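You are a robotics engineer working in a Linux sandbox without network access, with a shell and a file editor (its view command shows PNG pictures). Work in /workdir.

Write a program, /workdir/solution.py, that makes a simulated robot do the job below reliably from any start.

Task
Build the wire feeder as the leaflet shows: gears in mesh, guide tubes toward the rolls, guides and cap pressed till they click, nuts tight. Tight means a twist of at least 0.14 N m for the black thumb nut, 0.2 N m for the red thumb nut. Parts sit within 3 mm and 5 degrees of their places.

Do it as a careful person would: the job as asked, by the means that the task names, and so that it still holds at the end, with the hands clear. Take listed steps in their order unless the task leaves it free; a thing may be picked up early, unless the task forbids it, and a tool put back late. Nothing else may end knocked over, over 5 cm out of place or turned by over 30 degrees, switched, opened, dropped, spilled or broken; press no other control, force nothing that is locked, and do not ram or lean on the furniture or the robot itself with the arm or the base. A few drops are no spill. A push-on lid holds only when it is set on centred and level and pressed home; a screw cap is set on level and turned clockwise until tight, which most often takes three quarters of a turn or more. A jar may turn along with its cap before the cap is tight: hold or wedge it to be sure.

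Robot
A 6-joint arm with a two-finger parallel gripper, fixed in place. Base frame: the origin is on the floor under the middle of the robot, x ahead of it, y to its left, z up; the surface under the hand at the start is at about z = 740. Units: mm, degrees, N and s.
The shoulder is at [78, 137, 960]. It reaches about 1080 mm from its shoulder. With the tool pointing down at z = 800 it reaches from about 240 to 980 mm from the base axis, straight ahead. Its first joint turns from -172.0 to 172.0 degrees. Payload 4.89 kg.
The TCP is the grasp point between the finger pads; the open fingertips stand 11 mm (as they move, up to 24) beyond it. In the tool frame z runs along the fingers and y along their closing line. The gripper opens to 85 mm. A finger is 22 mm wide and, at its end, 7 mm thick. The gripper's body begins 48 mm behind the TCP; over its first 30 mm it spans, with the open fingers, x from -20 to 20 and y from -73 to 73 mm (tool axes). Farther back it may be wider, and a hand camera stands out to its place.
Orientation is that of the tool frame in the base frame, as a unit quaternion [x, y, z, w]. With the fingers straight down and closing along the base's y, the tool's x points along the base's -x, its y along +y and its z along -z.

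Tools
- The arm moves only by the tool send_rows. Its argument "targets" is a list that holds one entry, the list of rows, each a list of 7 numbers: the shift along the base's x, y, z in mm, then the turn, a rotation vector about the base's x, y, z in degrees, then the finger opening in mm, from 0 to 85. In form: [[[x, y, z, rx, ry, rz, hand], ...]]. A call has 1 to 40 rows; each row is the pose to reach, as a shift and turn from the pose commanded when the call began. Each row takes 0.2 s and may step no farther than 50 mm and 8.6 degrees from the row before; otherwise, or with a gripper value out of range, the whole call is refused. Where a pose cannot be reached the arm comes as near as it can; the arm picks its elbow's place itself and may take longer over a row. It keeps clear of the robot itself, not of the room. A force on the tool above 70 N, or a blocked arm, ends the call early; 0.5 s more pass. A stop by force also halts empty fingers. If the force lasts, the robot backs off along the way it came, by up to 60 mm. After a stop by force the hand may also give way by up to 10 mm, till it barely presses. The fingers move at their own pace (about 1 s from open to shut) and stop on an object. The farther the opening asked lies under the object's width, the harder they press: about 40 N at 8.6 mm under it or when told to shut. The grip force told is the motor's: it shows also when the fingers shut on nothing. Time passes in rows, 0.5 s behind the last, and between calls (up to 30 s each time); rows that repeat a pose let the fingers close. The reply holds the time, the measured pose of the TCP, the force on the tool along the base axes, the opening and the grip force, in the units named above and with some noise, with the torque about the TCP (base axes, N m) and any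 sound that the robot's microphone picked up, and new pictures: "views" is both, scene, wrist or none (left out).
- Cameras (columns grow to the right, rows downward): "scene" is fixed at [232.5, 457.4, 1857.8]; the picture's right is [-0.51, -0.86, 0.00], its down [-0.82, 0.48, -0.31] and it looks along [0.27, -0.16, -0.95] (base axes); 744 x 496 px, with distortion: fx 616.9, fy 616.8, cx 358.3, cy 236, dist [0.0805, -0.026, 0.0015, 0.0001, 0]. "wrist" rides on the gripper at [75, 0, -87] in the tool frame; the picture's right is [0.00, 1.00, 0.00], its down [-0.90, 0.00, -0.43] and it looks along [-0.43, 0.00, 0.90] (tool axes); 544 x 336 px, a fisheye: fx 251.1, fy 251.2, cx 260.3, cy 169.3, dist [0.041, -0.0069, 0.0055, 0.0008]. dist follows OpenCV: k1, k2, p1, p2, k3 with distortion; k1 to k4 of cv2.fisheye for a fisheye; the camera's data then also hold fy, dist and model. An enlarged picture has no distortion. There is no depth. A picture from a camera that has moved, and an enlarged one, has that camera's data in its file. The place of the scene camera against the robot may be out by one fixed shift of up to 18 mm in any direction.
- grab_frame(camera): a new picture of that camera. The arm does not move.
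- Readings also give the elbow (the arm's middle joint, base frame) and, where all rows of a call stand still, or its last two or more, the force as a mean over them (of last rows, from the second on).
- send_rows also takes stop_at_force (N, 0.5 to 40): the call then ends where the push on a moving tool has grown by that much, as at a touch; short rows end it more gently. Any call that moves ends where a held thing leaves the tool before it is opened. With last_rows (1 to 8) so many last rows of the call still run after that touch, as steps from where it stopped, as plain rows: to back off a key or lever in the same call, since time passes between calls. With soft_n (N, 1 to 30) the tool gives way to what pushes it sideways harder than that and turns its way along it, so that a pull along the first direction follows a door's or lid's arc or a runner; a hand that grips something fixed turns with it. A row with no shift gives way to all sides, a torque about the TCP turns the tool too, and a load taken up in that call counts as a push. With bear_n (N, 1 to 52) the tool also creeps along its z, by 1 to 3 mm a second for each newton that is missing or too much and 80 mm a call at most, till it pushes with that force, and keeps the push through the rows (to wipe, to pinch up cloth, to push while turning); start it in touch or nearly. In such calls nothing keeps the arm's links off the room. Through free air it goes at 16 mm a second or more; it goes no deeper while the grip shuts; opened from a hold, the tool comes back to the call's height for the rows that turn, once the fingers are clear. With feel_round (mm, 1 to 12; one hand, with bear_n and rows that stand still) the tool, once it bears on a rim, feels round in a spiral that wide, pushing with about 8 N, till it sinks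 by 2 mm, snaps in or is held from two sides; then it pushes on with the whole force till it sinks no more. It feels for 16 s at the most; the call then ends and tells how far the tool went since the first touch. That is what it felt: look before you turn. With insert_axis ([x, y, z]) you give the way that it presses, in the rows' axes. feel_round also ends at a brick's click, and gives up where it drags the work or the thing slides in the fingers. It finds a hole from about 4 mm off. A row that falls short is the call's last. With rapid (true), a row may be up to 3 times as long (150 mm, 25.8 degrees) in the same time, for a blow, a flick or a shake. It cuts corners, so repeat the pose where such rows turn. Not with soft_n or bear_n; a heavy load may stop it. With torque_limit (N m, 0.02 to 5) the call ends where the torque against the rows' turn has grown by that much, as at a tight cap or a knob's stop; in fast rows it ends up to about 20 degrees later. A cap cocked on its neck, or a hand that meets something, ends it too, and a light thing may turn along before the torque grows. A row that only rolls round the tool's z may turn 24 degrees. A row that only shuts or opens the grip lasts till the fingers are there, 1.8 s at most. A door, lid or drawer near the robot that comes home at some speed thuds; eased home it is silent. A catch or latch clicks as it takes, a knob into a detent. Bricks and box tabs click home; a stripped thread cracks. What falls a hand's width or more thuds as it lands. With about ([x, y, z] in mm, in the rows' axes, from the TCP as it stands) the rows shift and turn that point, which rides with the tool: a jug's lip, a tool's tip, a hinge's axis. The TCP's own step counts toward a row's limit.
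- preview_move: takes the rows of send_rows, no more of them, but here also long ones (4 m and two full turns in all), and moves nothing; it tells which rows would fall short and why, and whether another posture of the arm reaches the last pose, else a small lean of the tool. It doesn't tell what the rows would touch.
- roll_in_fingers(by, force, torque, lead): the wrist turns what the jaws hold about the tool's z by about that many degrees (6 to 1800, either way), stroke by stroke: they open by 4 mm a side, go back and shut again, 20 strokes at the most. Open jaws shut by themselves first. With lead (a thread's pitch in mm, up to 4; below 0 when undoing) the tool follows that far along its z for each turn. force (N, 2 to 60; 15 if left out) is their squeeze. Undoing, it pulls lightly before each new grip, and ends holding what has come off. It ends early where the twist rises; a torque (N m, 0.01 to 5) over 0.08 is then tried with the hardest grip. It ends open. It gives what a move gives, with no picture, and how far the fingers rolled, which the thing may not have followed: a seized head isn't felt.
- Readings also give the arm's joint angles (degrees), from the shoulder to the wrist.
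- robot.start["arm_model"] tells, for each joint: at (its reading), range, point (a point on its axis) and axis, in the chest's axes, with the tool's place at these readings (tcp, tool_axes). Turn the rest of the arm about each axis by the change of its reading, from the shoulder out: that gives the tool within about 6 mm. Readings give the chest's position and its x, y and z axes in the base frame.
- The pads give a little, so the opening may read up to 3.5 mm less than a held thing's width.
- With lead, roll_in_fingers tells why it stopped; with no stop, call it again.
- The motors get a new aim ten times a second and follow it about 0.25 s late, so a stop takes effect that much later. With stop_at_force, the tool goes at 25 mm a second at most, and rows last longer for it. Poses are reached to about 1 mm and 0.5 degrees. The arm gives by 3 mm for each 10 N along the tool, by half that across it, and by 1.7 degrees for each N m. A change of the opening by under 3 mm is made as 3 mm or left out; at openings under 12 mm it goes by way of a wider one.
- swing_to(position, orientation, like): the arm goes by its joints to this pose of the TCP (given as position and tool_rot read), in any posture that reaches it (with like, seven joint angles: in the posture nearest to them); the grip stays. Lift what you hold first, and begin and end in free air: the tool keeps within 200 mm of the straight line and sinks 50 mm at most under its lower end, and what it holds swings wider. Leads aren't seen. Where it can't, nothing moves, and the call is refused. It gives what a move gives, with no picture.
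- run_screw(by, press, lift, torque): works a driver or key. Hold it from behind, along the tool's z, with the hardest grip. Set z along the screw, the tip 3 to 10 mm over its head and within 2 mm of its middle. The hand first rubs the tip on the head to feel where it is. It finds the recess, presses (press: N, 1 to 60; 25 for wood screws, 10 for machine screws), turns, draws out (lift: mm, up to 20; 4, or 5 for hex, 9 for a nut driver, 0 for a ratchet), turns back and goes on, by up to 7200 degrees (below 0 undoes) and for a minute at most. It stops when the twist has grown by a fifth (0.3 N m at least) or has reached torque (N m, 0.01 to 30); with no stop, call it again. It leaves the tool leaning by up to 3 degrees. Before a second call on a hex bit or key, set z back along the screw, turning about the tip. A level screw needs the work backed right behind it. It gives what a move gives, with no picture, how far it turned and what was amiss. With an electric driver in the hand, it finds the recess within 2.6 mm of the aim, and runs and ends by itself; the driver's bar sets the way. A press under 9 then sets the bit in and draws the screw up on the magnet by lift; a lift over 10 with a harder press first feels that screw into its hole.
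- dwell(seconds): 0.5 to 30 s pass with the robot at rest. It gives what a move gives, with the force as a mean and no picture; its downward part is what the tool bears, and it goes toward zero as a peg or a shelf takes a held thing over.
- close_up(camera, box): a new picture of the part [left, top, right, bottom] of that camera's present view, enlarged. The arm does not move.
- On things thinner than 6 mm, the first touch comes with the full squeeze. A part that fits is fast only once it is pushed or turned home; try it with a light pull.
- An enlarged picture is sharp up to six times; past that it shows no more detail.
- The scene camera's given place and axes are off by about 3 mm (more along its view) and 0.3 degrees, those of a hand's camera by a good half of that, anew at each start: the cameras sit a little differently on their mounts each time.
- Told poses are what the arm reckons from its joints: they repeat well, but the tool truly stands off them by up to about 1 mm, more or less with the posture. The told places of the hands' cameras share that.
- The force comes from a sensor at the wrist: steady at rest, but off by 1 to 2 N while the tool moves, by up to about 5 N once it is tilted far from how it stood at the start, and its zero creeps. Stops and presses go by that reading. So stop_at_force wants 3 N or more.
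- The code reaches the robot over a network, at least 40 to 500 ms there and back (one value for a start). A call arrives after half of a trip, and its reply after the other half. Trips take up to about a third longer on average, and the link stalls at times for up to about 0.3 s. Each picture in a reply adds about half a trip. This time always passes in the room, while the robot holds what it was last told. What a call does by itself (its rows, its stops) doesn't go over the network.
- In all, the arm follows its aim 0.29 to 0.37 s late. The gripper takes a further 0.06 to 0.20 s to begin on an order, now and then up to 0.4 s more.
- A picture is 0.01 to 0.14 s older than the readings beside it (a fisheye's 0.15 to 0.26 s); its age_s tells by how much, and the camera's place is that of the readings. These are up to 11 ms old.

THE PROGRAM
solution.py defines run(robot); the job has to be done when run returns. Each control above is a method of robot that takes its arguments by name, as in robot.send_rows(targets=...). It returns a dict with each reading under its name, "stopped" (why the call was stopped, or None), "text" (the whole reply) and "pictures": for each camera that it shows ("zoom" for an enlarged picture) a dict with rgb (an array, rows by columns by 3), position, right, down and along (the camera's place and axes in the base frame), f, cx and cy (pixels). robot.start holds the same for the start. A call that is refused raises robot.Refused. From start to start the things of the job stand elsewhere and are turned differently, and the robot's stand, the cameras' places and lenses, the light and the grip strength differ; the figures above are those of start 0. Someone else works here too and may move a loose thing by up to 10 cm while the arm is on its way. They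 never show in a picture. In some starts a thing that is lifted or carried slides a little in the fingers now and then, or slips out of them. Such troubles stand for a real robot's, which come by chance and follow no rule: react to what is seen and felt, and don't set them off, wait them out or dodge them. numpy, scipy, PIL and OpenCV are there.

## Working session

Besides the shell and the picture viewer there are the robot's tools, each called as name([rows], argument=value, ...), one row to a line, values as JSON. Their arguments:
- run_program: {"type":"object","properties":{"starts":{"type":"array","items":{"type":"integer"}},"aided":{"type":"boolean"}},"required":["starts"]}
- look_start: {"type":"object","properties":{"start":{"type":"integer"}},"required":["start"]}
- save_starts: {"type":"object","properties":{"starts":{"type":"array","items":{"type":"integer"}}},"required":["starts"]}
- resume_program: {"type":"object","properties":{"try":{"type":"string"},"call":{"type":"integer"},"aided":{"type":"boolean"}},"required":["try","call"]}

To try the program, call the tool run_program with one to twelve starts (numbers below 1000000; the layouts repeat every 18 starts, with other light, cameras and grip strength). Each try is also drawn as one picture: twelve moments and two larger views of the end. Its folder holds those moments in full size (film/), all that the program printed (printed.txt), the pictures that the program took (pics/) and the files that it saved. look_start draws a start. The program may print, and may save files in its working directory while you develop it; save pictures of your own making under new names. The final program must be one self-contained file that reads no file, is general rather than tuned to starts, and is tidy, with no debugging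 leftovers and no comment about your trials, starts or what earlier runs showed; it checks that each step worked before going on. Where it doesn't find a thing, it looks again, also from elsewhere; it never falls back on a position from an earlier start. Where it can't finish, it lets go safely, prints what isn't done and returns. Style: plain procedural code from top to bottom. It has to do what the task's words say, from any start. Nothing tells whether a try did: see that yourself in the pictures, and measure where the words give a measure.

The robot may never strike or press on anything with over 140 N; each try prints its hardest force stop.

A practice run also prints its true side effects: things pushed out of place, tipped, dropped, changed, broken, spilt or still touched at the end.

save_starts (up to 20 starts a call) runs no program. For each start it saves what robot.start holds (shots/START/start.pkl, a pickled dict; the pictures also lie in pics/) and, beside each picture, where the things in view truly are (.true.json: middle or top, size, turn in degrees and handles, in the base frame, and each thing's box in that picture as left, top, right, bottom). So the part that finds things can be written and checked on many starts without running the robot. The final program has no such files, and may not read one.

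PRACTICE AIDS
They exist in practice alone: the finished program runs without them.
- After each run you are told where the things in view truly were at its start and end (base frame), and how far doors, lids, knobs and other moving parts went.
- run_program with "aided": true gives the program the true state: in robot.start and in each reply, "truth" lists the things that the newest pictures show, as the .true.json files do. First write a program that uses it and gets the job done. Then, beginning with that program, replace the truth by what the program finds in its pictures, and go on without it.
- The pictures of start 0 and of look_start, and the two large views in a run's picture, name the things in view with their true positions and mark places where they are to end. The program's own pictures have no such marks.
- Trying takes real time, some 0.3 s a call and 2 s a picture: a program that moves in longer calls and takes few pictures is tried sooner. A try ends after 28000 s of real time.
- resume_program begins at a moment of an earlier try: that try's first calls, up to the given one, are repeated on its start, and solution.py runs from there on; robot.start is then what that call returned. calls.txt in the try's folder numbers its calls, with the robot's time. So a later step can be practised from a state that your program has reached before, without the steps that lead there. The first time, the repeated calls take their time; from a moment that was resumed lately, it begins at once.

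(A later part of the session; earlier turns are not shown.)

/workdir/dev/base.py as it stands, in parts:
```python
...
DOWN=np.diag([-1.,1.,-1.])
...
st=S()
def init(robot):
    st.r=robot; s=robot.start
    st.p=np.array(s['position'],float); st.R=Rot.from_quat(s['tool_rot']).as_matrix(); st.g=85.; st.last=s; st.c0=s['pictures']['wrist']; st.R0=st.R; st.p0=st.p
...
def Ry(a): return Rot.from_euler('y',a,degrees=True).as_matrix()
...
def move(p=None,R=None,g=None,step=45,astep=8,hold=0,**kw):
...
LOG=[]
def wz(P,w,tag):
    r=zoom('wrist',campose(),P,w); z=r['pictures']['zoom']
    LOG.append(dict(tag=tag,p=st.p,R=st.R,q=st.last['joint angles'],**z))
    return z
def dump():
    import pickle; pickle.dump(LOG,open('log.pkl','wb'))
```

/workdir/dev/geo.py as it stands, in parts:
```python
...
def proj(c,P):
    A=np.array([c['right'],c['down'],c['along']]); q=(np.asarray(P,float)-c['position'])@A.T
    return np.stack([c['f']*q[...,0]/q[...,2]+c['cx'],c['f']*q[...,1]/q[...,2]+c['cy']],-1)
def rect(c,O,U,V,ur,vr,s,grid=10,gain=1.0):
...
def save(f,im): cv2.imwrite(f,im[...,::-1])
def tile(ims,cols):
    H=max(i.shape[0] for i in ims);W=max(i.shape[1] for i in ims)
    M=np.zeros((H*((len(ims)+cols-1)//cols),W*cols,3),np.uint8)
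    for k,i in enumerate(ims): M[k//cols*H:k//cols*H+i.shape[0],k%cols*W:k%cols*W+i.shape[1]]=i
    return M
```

View /workdir/pics/m.png

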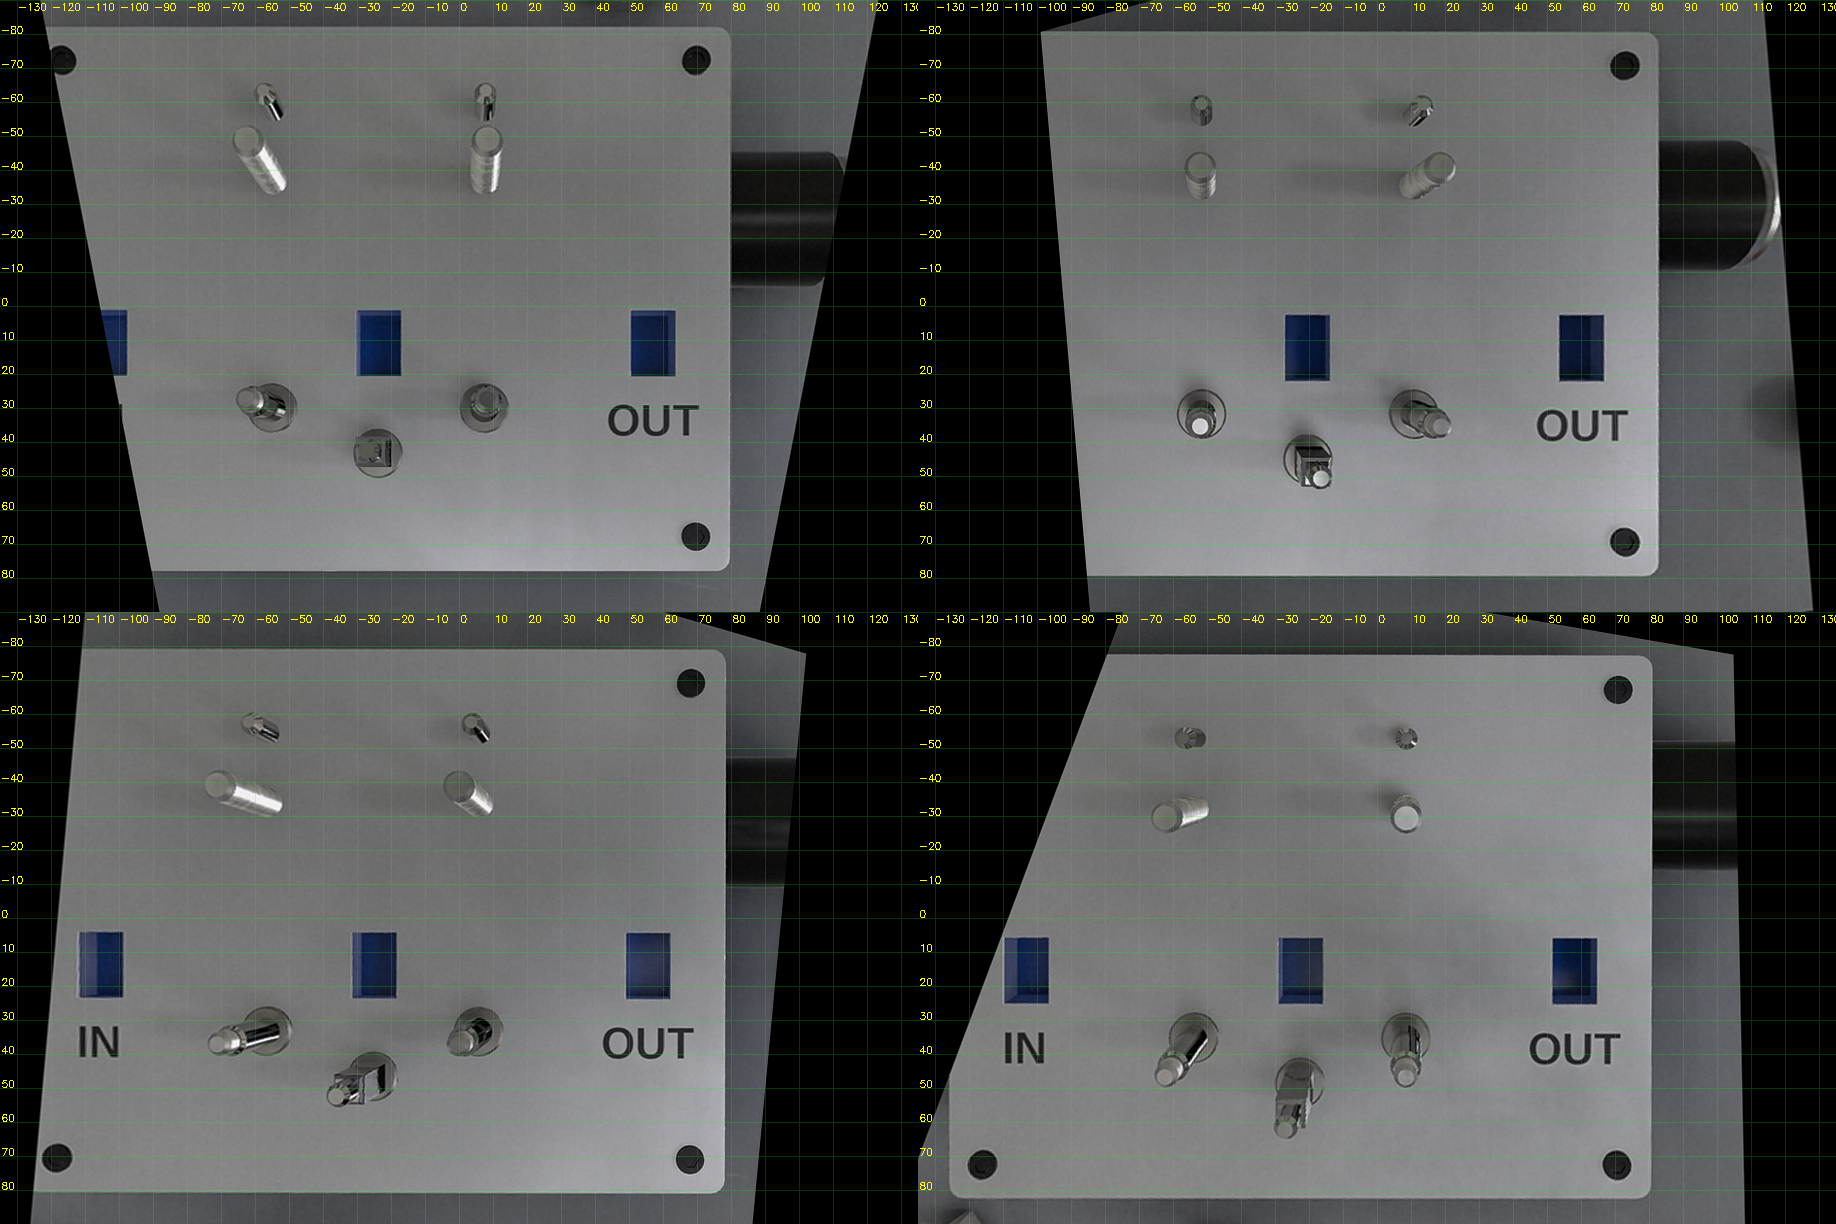

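```bash
cd /workdir; cat >> dev/geo.py <<'E'
from scipy.spatial.transform import Rotation as Rot
from scipy.optimize import least_squares
def circle(x,y,z,r,n=24,a0=0,a1=360):
    a=np.radians(a0+(np.arange(n)+.5)*(a1-a0)/n); c,s=np.cos(a),np.sin(a)
    return np.c_[x+r*c,y+r*s,np.full(n,z),-s,c,0*a]
def line(a,b,n,m=.12):
    a,b=np.array(a,float),np.array(b,float); t=np.linspace(m,1-m,n)[:,None]
    return np.c_[a+t*(b-a),np.tile((b-a)/np.linalg.norm(b-a),(n,1))]
def box(x,y,z,w,h,n=6,m=.12):
    c=[(x-w/2,y-h/2,z),(x+w/2,y-h/2,z),(x+w/2,y+h/2,z),(x-w/2,y+h/2,z)]
    return np.vstack([line(c[i],c[(i+1)%4],n,m) for i in range(4)])
def prep(c):
    if 'im' not in c: c['im']=cv2.GaussianBlur(np.sqrt(c['rgb'].astype(np.float32)+2),(0,0),.8)
    return c['im']
def find(c,M,reach):
    im=prep(c); u=proj(c,M[:,:3]); t=proj(c,M[:,:3]+.1*M[:,3:6])-u; t/=np.linalg.norm(t,axis=1)[:,None]; n=np.c_[t[:,1],-t[:,0]]
    s=np.arange(-reach-1,reach+1.01,.5); g=0
    for k in (-2,0,2):
        m=(u[:,None]+s[None,:,None]*n[:,None]+k*t[:,None]).astype(np.float32)
        g=g+cv2.remap(im,m[...,0],m[...,1],cv2.INTER_LINEAR,borderMode=cv2.BORDER_REPLICATE)/3
    g=np.linalg.norm(g[:,2:]-g[:,:-2],axis=2); s=s[1:-1]
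    i=np.argmax(g[:,1:-1]*np.exp(-.5*(s[1:-1]/reach)**2),1)+1; r=np.arange(len(i))
    a,b,d=g[r,i-1],g[r,i],g[r,i+1]
    off=s[i]+.5*np.clip(.5*(a-d)/np.minimum(a-2*b+d,-1e-6),-1,1)
    H,W=im.shape[:2]; ok=(u[:,0]>reach)&(u[:,0]<W-reach)&(u[:,1]>reach)&(u[:,1]<H-reach)&(b>.25)
    return u+off[:,None]*n,n,ok
def Rz(a): return Rot.from_euler('z',a,degrees=True).as_matrix()
def place(M,R,p): return np.c_[M[:,:3]@R.T+p,M[:,3:6]@R.T]
def fixcam(c,h):
    A=np.array([c['right'],c['down'],c['along']]); d=dict(c)
    d['position']=c['position']+h[:3]@A; B=Rot.from_rotvec(h[3:6],degrees=True).as_matrix()@A
    d['right'],d['down'],d['along']=B
    return d
E
cat > dev/ba.py <<'E'
import sys; sys.path.insert(0,'dev')
from geo import *
L=[l for l in pickle.load(open('runs/005_start0/log.pkl','rb')) if 'hand' not in l['tag']]
for c in L: prep(c)
names='W H sx sy sr ux uy sw sh gx gy dy cr'.split()
def model(d):
    W,H,sx,sy,sr,ux,uy,sw,sh,gx,gy,dy,cr=d
    return np.vstack([box(0,0,0,W,H,30,.05)]+[circle(a*sx,b*sy,0,sr) for a in(-1,1) for b in (-1,1)]+[box(k*ux,uy,0,sw,sh) for k in (-1,0,1)]+[circle(-gx,gy,1,cr),circle(gx,gy,1,cr),circle(0,dy,1,cr)])
x=np.r_[-2,0,0,0,0,0, 575,316,792,-90, 206,160,93,70,4.2,80.5,-13,13,19,31,-32,-45,7]
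def geom(x): return place(model(x[10:]),Rz(x[9]),x[6:9])
# start: offsets seen between the yaws
x[0:3]=[1.3,1.8,.9]
best=None
for sg in [(1,1),(1,-1),(-1,1),(-1,-1)]:
  y=x.copy(); y[0]*=sg[0]; y[1:3]*=sg[1]
  for reach in (14,10,7,5,3,3,2):
    use=L[:4] if reach>7 else L
    obs=[find(fixcam(c,y),geom(y),reach) for c in use]
    def res(y):
        G=geom(y)[:,:3]
        return np.concatenate([(((proj(fixcam(c,y),G)-u)*n).sum(1))[ok] for c,(u,n,ok) in zip(use,obs)]+[(y[:6]/[2,2,2,.2,.2,.2])*.5])
    r=least_squares(res,y,loss='cauchy',f_scale=max(.4,reach/5),max_nfev=15); y=r.x
  sc=(np.abs(r.fun)<.7).sum(); print(sg,sc,len(r.fun),np.median(np.abs(r.fun)))
  if best is None or sc>best[0]: best=(sc,y)
y=best[1]; print(np.round(y[:10],2)); print(dict(zip(names,np.round(y[10:],2).tolist())))
np.save('dev/ba.npy',y)
for c in L:
    z=np.zeros(6)
    for reach in (4,3,2):
        G=geom(y); u,n,ok=find(fixcam(c,y[:6]+z),G,reach)
        r=least_squares(lambda z:np.r_[(((proj(fixcam(c,y[:6]+z),G[:,:3])-u)*n).sum(1))[ok],z[3:]*100],z,loss='cauchy',f_scale=.4); z=r.x
    A=np.array([c['right'],c['down'],c['along']])
    print(c['tag'],np.round(z[:3]@A,2),np.median(np.abs(r.fun)).round(2),ok.sum())
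E
python3 dev/ba.py
```

```text
(1, 1) 1085 1183 0.15699305998384416
(1, -1) 1090 1181 0.15647162911989326
(-1, 1) 1082 1184 0.16996434993025736
(-1, -1) 1078 1182 0.15622632565430522
[-6.0000e-01 -1.8000e+01 -2.4000e-01  1.0000e-01  2.5000e-01 -7.6000e-01
  5.7539e+02  3.2103e+02  7.2355e+02 -9.0900e+01]
{'W': 260.31, 'H': 201.52, 'sx': 117.4, 'sy': 88.12, 'sr': 5.22, 'ux': 101.52, 'uy': -16.38, 'sw': 16.4, 'sh': 24.25, 'gx': 39.13, 'gy': -40.74, 'dy': -57.41, 'cr': 9.2}
plate0 [-0.07 -0.09 -0.1 ] 0.16 276
plate-85 [-0.03 -0.08 -0.14] 0.09 249
plate85 [0.03 0.05 0.1 ] 0.17 301
plate170 [ 0.   -0.02  0.08] 0.16 304
near-40_-55 [ 0.85 -0.17 -5.45] 0.08 16
near40_-55 [  64.79  -25.09 -185.03] 0.0 1
near-40_55 [-1.17 -1.52  0.46] 0.12 6
near40_55 [0. 0. 0.] 0.0 0
side-30 [ 0.   -0.    0.01] 0.0 1
side30 [-2.73 -3.03  1.29] 0.15 5
end0 [0.33 0.01 0.1 ] 0.28 18
end1 [-0.29  4.05  2.58] 0.13 7
```

```bash
cd /workdir; sed -i 's|+\[(y\[:6\]/\[2,2,2,.2,.2,.2\])\*.5\])|+[(y[:6]/[2,2,2,.2,.2,.2])*.5]+[[(y[8]-794)*(10 if reach>7 else .1)]*30,[(.43*y[1]-.9*y[2])*(10 if reach>7 else .1)]*30])|; s|for reach in (14,10,7,5,3,3,2)|for reach in (14,10,8,7,7,7,5,3,3,2)|' dev/ba.py; sed -i '1a import numpy as np; np.set_printoptions(suppress=True,linewidth=200)' dev/ba.py; python3 dev/ba.py
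```

```text
(1, 1) 1294 1583 0.2998066551195378
(1, -1) 1301 1581 0.29916471087754304
(-1, 1) 1289 1586 0.2969825801850161
(-1, -1) 1297 1584 0.30052730839815367
[ -1.47  -4.8    8.59  -0.    -0.17   0.03 574.88 314.14 789.57 -90.  ]
{'W': 200.35, 'H': 155.08, 'sx': 90.32, 'sy': 67.77, 'sr': 4.03, 'ux': 78.17, 'uy': -12.57, 'sw': 12.61, 'sh': 18.63, 'gx': 30.08, 'gy': -31.25, 'dy': -44.02, 'cr': 7.05}
plate0 [-0.08 -0.1  -0.06] 0.12 276
plate-85 [ 0.07  0.06 -0.09] 0.17 249
plate85 [0.08 0.05 0.17] 0.18 301
plate170 [-0.05 -0.08  0.14] 0.15 304
near-40_-55 [0.04 0.05 0.06] 0.28 84
near40_-55 [ 0.12 -0.28 -0.41] 0.22 50
near-40_55 [-0.02 -0.02 -0.13] 0.22 97
near40_55 [  52.41  -11.88 -146.9 ] 0.0 0
side-30 [ 1.98 -0.09 -1.33] 0.16 35
side30 [ 4.81 -0.09 -2.41] 0.24 26
end0 [ 0.05 -2.11 -1.25] 0.79 57
end1 [  2.83 -11.55  -4.72] 0.1 28
```

```bash
cd /workdir; sed -i 's|y\[8\]-794|y[8]-799|; s|575,316,792,-90, 206,160,93,70,4.2,80.5,-13,13,19,31,-32,-45,7|575,314,799,-90, 200,155,90,67.5,4,78,-12.5,12.6,18.6,30,-31,-44,7|' dev/ba.py; python3 dev/ba.py
```

```text
(1, 1) 1474 1843 0.3248038251259148
(1, -1) 1475 1844 0.32788008773609667
(-1, 1) 1477 1844 0.3266129811541397
(-1, -1) 1479 1844 0.32826593175832774
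[ -1.42  -0.99  -0.     0.06  -0.16   0.01 574.81 314.19 798.95 -90.02]
{'W': 200.39, 'H': 155.08, 'sx': 90.36, 'sy': 67.8, 'sr': 4.02, 'ux': 78.17, 'uy': -12.56, 'sw': 12.62, 'sh': 18.67, 'gx': 30.08, 'gy': -31.18, 'dy': -43.99, 'cr': 7.05}
plate0 [ 0.63 -0.11  0.1 ] 0.12 276
plate-85 [-0.03  0.09 -0.18] 0.19 249
plate85 [0.08 0.09 0.12] 0.2 301
plate170 [-0.07 -0.08  0.08] 0.13 304
near-40_-55 [0.05 0.08 0.02] 0.33 84
near40_-55 [ 0.3  -0.4  -0.82] 0.21 50
near-40_55 [ 0.02 -0.01 -0.18] 0.21 97
near40_55 [  52.55   -8.29 -146.81] 0.0 1
side-30 [-0.02 -0.1  -0.2 ] 0.33 101
side30 [ 0.31 -0.07 -0.29] 0.28 84
end0 [ 0.04 -0.9  -0.22] 0.44 151
end1 [-1.42  4.6   1.99] 0.19 58
```

```bash
cd /workdir; python3 - <<'E'
import sys; sys.path.insert(0,'dev')
from geo import *
y=np.load('dev/ba.npy')
L={l['tag']:fixcam(l,y) for l in pickle.load(open('runs/005_start0/log.pkl','rb')) if 'hand' not in l['tag']}
R=Rz(y[9]); O=y[6:9]
ims=[]
for t,Y in (('side30',-31.15),('side30',-44),('side30',35.5),('side30',55.5)):
    ims.append(rect(L[t],O+R@[0,Y,0],R[:,0],[0,0,-1],(-45,15),(-45,10),8,grid=5))
for t,X in (('end1',-30),('end0',0)):
    ims.append(rect(L[t],O+R@[X,0,0],R[:,1],[0,0,-1],(15,75) if X else (-70,-10),(-45,10),8,grid=5))
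save('pics/m.png',tile(ims,3))
E
```

```text
(no output)
```

View /workdir/pics/m.png

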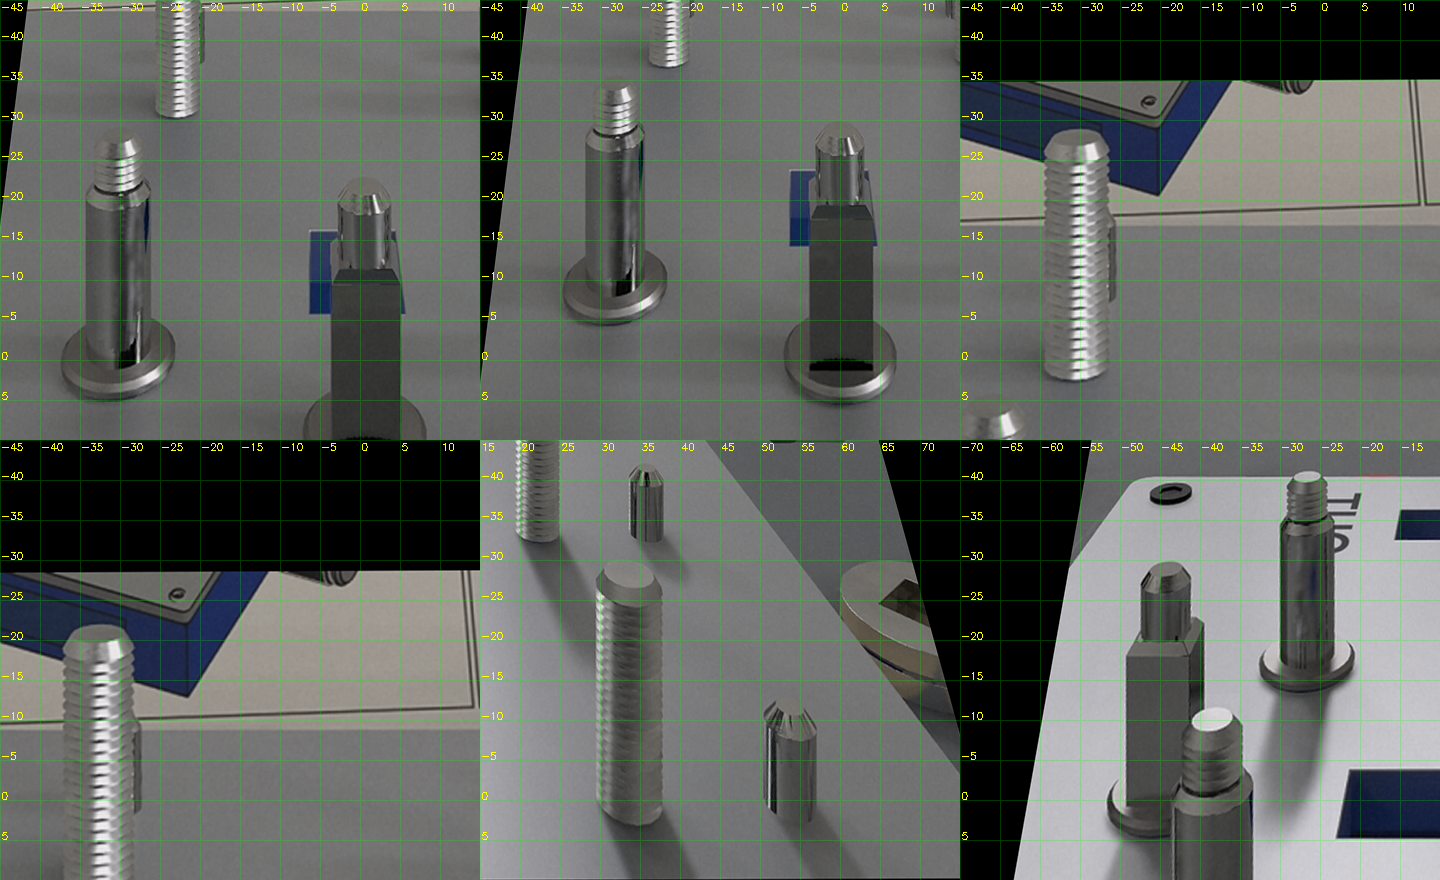

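```bash
cd /workdir; cat dev/base.py > solution.py; cat >> solution.py <<'E'
def run(robot):
    init(robot)
    T=robot.start['truth']
    done=set()
    for t in T:
        if t['name'] in done or 'body' in t['name']: continue
        if np.hypot(t['centre'][0]-60,t['centre'][1])>800: continue
        done.add(t['name']); c=np.array(t['centre']); n=t['name'].replace(' ','_')
        a=np.degrees(np.arctan2(c[1],c[0]-60))
        move([st.p[0],st.p[1],920])
        move([c[0],c[1],920],Rz(a)@DOWN)
        move(c+Rz(a)@[70,0,70],Rz(a)@DOWN,hold=2)
        wz(c,130 if 'arm' in n else 95,n+'_top'); LOG[-1]['t']=t
        move(c+Rz(a)@[-25,0,55],Rz(a)@Ry(-30)@DOWN,hold=2)
        wz(c,140 if 'arm' in n else 100,n+'_side'); LOG[-1]['t']=t
    move([st.p[0],st.p[1],920],DOWN)
    b=np.array([575,314.5,799.])
    for yaw in (0,-85,0.1,85,170):
        R=Rz(yaw)@DOWN
        move(b+[0,0,150]+Rz(yaw)@[25,0,0],R,hold=1)
        if yaw==0.1: continue
        wz(b,230,f'plate{yaw}')
    move(b+[0,0,150],Rz(85)@DOWN)
    for dy in (-30,30):
      for dx in (-35,43):
        move(b+[dx+70,dy,70],DOWN,hold=1)
        wz(b+[dx,dy,0],110,f'near{dx}_{dy}')
    dump()
E
python3 - <<'E'
import json,numpy as np
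for s in range(18):
    t=json.load(open(f'shots/{s}/pics/000_scene.true.json'))['things']
    print(s,len({x['name'] for x in t if np.hypot(x['centre'][0]-60,x['centre'][1])<800}), [(x['name'],round(float(np.hypot(x['centre'][0]-60,x['centre'][1])))) for x in t if np.hypot(x['centre'][0]-60,x['centre'][1])>890])
E
```

```text
0 9 [('black pinion', 958), ('cream gear', 955)]
1 9 [('black pinion', 996), ('cream gear', 953)]
2 8 [('black pinion', 891), ('brass outlet guide', 955)]
3 9 [('steel feed roll', 989), ('steel feed roll', 911)]
4 9 []
5 7 [('black pinion', 934), ('brass outlet guide', 897)]
6 8 [('black pinion', 890), ('cream gear', 917), ('black thumb nut', 895), ('brass outlet guide', 947)]
7 8 [('cream gear', 1000), ('cream gear', 923)]
8 10 [('cream gear', 912)]
9 5 [('blue centre guide', 1031), ('brass outlet guide', 943), ('yellow shaft cap', 986)]
10 9 [('white inlet guide', 996)]
11 8 [('brass outlet guide', 892), ('yellow shaft cap', 913)]
12 8 [('black pinion', 968), ('yellow shaft cap', 916)]
13 8 [('cream gear', 894), ('yellow shaft cap', 971)]
14 11 [('cream gear', 944)]
15 8 []
16 9 []
17 9 []
```

```bash
cd /workdir; sed -i 's/b=np.array(\[575,314.5,799.\])/b=np.array([625,264.5,799.])/; s/^    print(.err.*$//' solution.py
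```

```text
(no output)
```

run_program(starts=[14], aided=true)

```text
start 14: the program ran to its end; ended at 110 s after 79 calls; force stops 0; side effects: none; picture: runs/006_start14/film.png
truly, at the start (base frame, mm): black pinion middle [516.0, 570.0, 750.0], turned 160.0 degrees; cream gear middle [361.0, 432.0, 750.0], turned -31.0 degrees; steel feed roll middle [395.0, 46.0, 746.0], turned 5.0 degrees; green pressure arm middle [560.0, -70.0, 753.0], turned 170.0 degrees; cream gear middle [769.0, 623.0, 750.0], turned 89.0 degrees; steel feed roll middle [483.0, 214.0, 746.0], turned 157.0 degrees; green pressure arm middle [829.0, -45.0, 753.0], turned 75.0 degrees; black thumb nut middle [539.0, 73.0, 748.0], turned -65.0 degrees; red thumb nut middle [591.0, 40.0, 748.0], turned -127.0 degrees; black thumb nut middle [547.0, -233.0, 748.0], turned -93.0 degrees; red thumb nut middle [503.0, -159.0, 748.0], turned 44.0 degrees; white inlet guide middle [606.0, 453.0, 749.0], turned 32.0 degrees; blue centre guide middle [746.0, 355.0, 749.0], turned -177.0 degrees; brass outlet guide middle [658.0, 524.0, 749.0], turned 78.0 degrees; yellow shaft cap middle [455.0, 606.0, 747.0], turned -32.0 degrees; wire feeder body middle [625.0, 242.0, 783.0], turned -90.0 degrees
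truly, at the end (base frame, mm): black pinion middle [516.0, 570.0, 750.0], turned 160.0 degrees; cream gear middle [361.0, 432.0, 750.0], turned -31.0 degrees; steel feed roll middle [395.0, 46.0, 746.0], turned 5.0 degrees; cream gear middle [769.0, 623.0, 750.0], turned 89.0 degrees; steel feed roll middle [483.0, 214.0, 746.0], turned 157.0 degrees; green pressure arm middle [829.0, -45.0, 753.0], turned 75.0 degrees; black thumb nut middle [539.0, 73.0, 748.0], turned -65.0 degrees; red thumb nut middle [591.0, 40.0, 748.0], turned -127.0 degrees; black thumb nut middle [547.0, -233.0, 748.0], turned -93.0 degrees; white inlet guide middle [606.0, 453.0, 749.0], turned 32.0 degrees; blue centre guide middle [746.0, 355.0, 749.0], turned -177.0 degrees; brass outlet guide middle [658.0, 524.0, 749.0], turned 78.0 degrees; yellow shaft cap middle [455.0, 606.0, 747.0], turned -32.0 degrees; wire feeder body middle [625.0, 242.0, 783.0], turned -90.0 degrees; leaflet middle [916.0, 290.0, 873.0], turned -96.0 degrees
```

```bash
cd /workdir; sed "s|runs/005_start0|runs/006_start14|; s|'hand' not in l\['tag'\]|l['tag'][:4] in ('plat','near')|; s|575,314,799|625,264.5,799|; s|dev/ba.npy|dev/ba14.npy|; s|(10 if reach>7 else .1)|10|g" dev/ba.py > dev/ba14.py; python3 dev/ba14.py; python3 - <<'E'
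import sys; sys.path.insert(0,'dev')
from geo import *
y=np.load('dev/ba14.npy')
L={l['tag']:fixcam(l,y) for l in pickle.load(open('runs/006_start14/log.pkl','rb'))}
ims=[];ims2=[]
for k,c in L.items():
    if not k.endswith('_top'): continue
    t=c['t']; R=Rz(t['yaw']); O=np.array(t['centre']); O[2]=t['foot_top_z'][1]
    print(k,t)
    w=42 if 'arm' in k else 28
    ims.append(rect(c,O,R[:,0],-R[:,1],(-w,w),(-w,w),240/w,grid=5,gain=2 if 'black' in k else 1))
    c=L[k.replace('_top','_side')]; O[2]=740; v=c['along']*[1,1,0]; v/=np.linalg.norm(v)
    ims2.append(rect(c,O,np.cross(v,[0,0,1]),[0,0,-1],(-w,w),(-w*1.3,w*.7),200/w,grid=5,gain=2 if 'black' in k else 1))
save('pics/m.png',tile(ims,4));save('pics/m2.png',tile(ims2,5))
E
```

```text
(1, 1) 1412 1640 0.2733882107339471
(1, -1) 1411 1640 0.27395608273265487
(-1, 1) 1411 1639 0.27088282150874304
(-1, -1) 1412 1640 0.2759408031671393
[ -1.29   1.85   0.88  -0.27  -0.21   0.05 624.14 263.53 799.   -89.95]
{'W': 199.0, 'H': 154.2, 'sx': 89.83, 'sy': 67.38, 'sr': 3.99, 'ux': 77.66, 'uy': -12.51, 'sw': 12.43, 'sh': 18.53, 'gx': 30.19, 'gy': -31.08, 'dy': -43.87, 'cr': 6.99}
plate0 [ 0.01 -0.17 -0.26] 0.13 360
plate-85 [-0.12  0.21 -0.01] 0.15 360
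plate85 [-0.05  0.15  0.12] 0.17 360
plate170 [-0.03 -0.2   0.17] 0.16 359
near-35_-30 [-0.04  0.1   0.88] 0.5 64
near43_-30 [-4930.16    41.13 20429.53] 0.17 70
near-35_30 [-0.02 -0.08  0.7 ] 0.41 63
near43_30 [  36.53    3.41 -157.34] 0.0 0
black_pinion_top {'name': 'black pinion', 'centre': [516.0, 570.0, 750.0], 'size': [28.0, 28.0, 20.0], 'yaw': 160.0, 'tilt': 0, 'foot_top_z': [740.0, 759.0]}
cream_gear_top {'name': 'cream gear', 'centre': [361.0, 432.0, 750.0], 'size': [44.0, 44.0, 20.0], 'yaw': -31.0, 'tilt': 0, 'foot_top_z': [740.0, 760.0]}
steel_feed_roll_top {'name': 'steel feed roll', 'centre': [395.0, 46.0, 746.0], 'size': [37.0, 37.0, 12.0], 'yaw': 5.0, 'tilt': 0, 'foot_top_z': [740.0, 752.0]}
green_pressure_arm_top {'name': 'green pressure arm', 'centre': [560.0, -70.0, 753.0], 'size': [30.0, 76.0, 26.0], 'yaw': 170.0, 'tilt': 0, 'foot_top_z': [740.0, 766.0]}
black_thumb_nut_top {'name': 'black thumb nut', 'centre': [539.0, 73.0, 748.0], 'size': [26.0, 26.0, 16.0], 'yaw': -65.0, 'tilt': 0, 'foot_top_z': [740.0, 756.0]}
red_thumb_nut_top {'name': 'red thumb nut', 'centre': [591.0, 40.0, 748.0], 'size': [26.0, 26.0, 16.0], 'yaw': -127.0, 'tilt': 0, 'foot_top_z': [740.0, 756.0]}
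white_inlet_guide_top {'name': 'white inlet guide', 'centre': [606.0, 453.0, 749.0], 'size': [34.0, 18.0, 44.0], 'yaw': 32.0, 'tilt': 90, 'foot_top_z': [740.0, 758.0]}
blue_centre_guide_top {'name': 'blue centre guide', 'centre': [746.0, 355.0, 749.0], 'size': [22.0, 18.0, 44.0], 'yaw': -177.0, 'tilt': 90, 'foot_top_z': [740.0, 758.0]}
brass_outlet_guide_top {'name': 'brass outlet guide', 'centre': [658.0, 524.0, 749.0], 'size': [34.0, 18.0, 44.0], 'yaw': 78.0, 'tilt': 90, 'foot_top_z': [740.0, 758.0]}
yellow_shaft_cap_top {'name': 'yellow shaft cap', 'centre': [455.0, 606.0, 747.0], 'size': [18.0, 18.0, 15.0], 'yaw': -32.0, 'tilt': 0, 'foot_top_z': [740.0, 755.0]}
```

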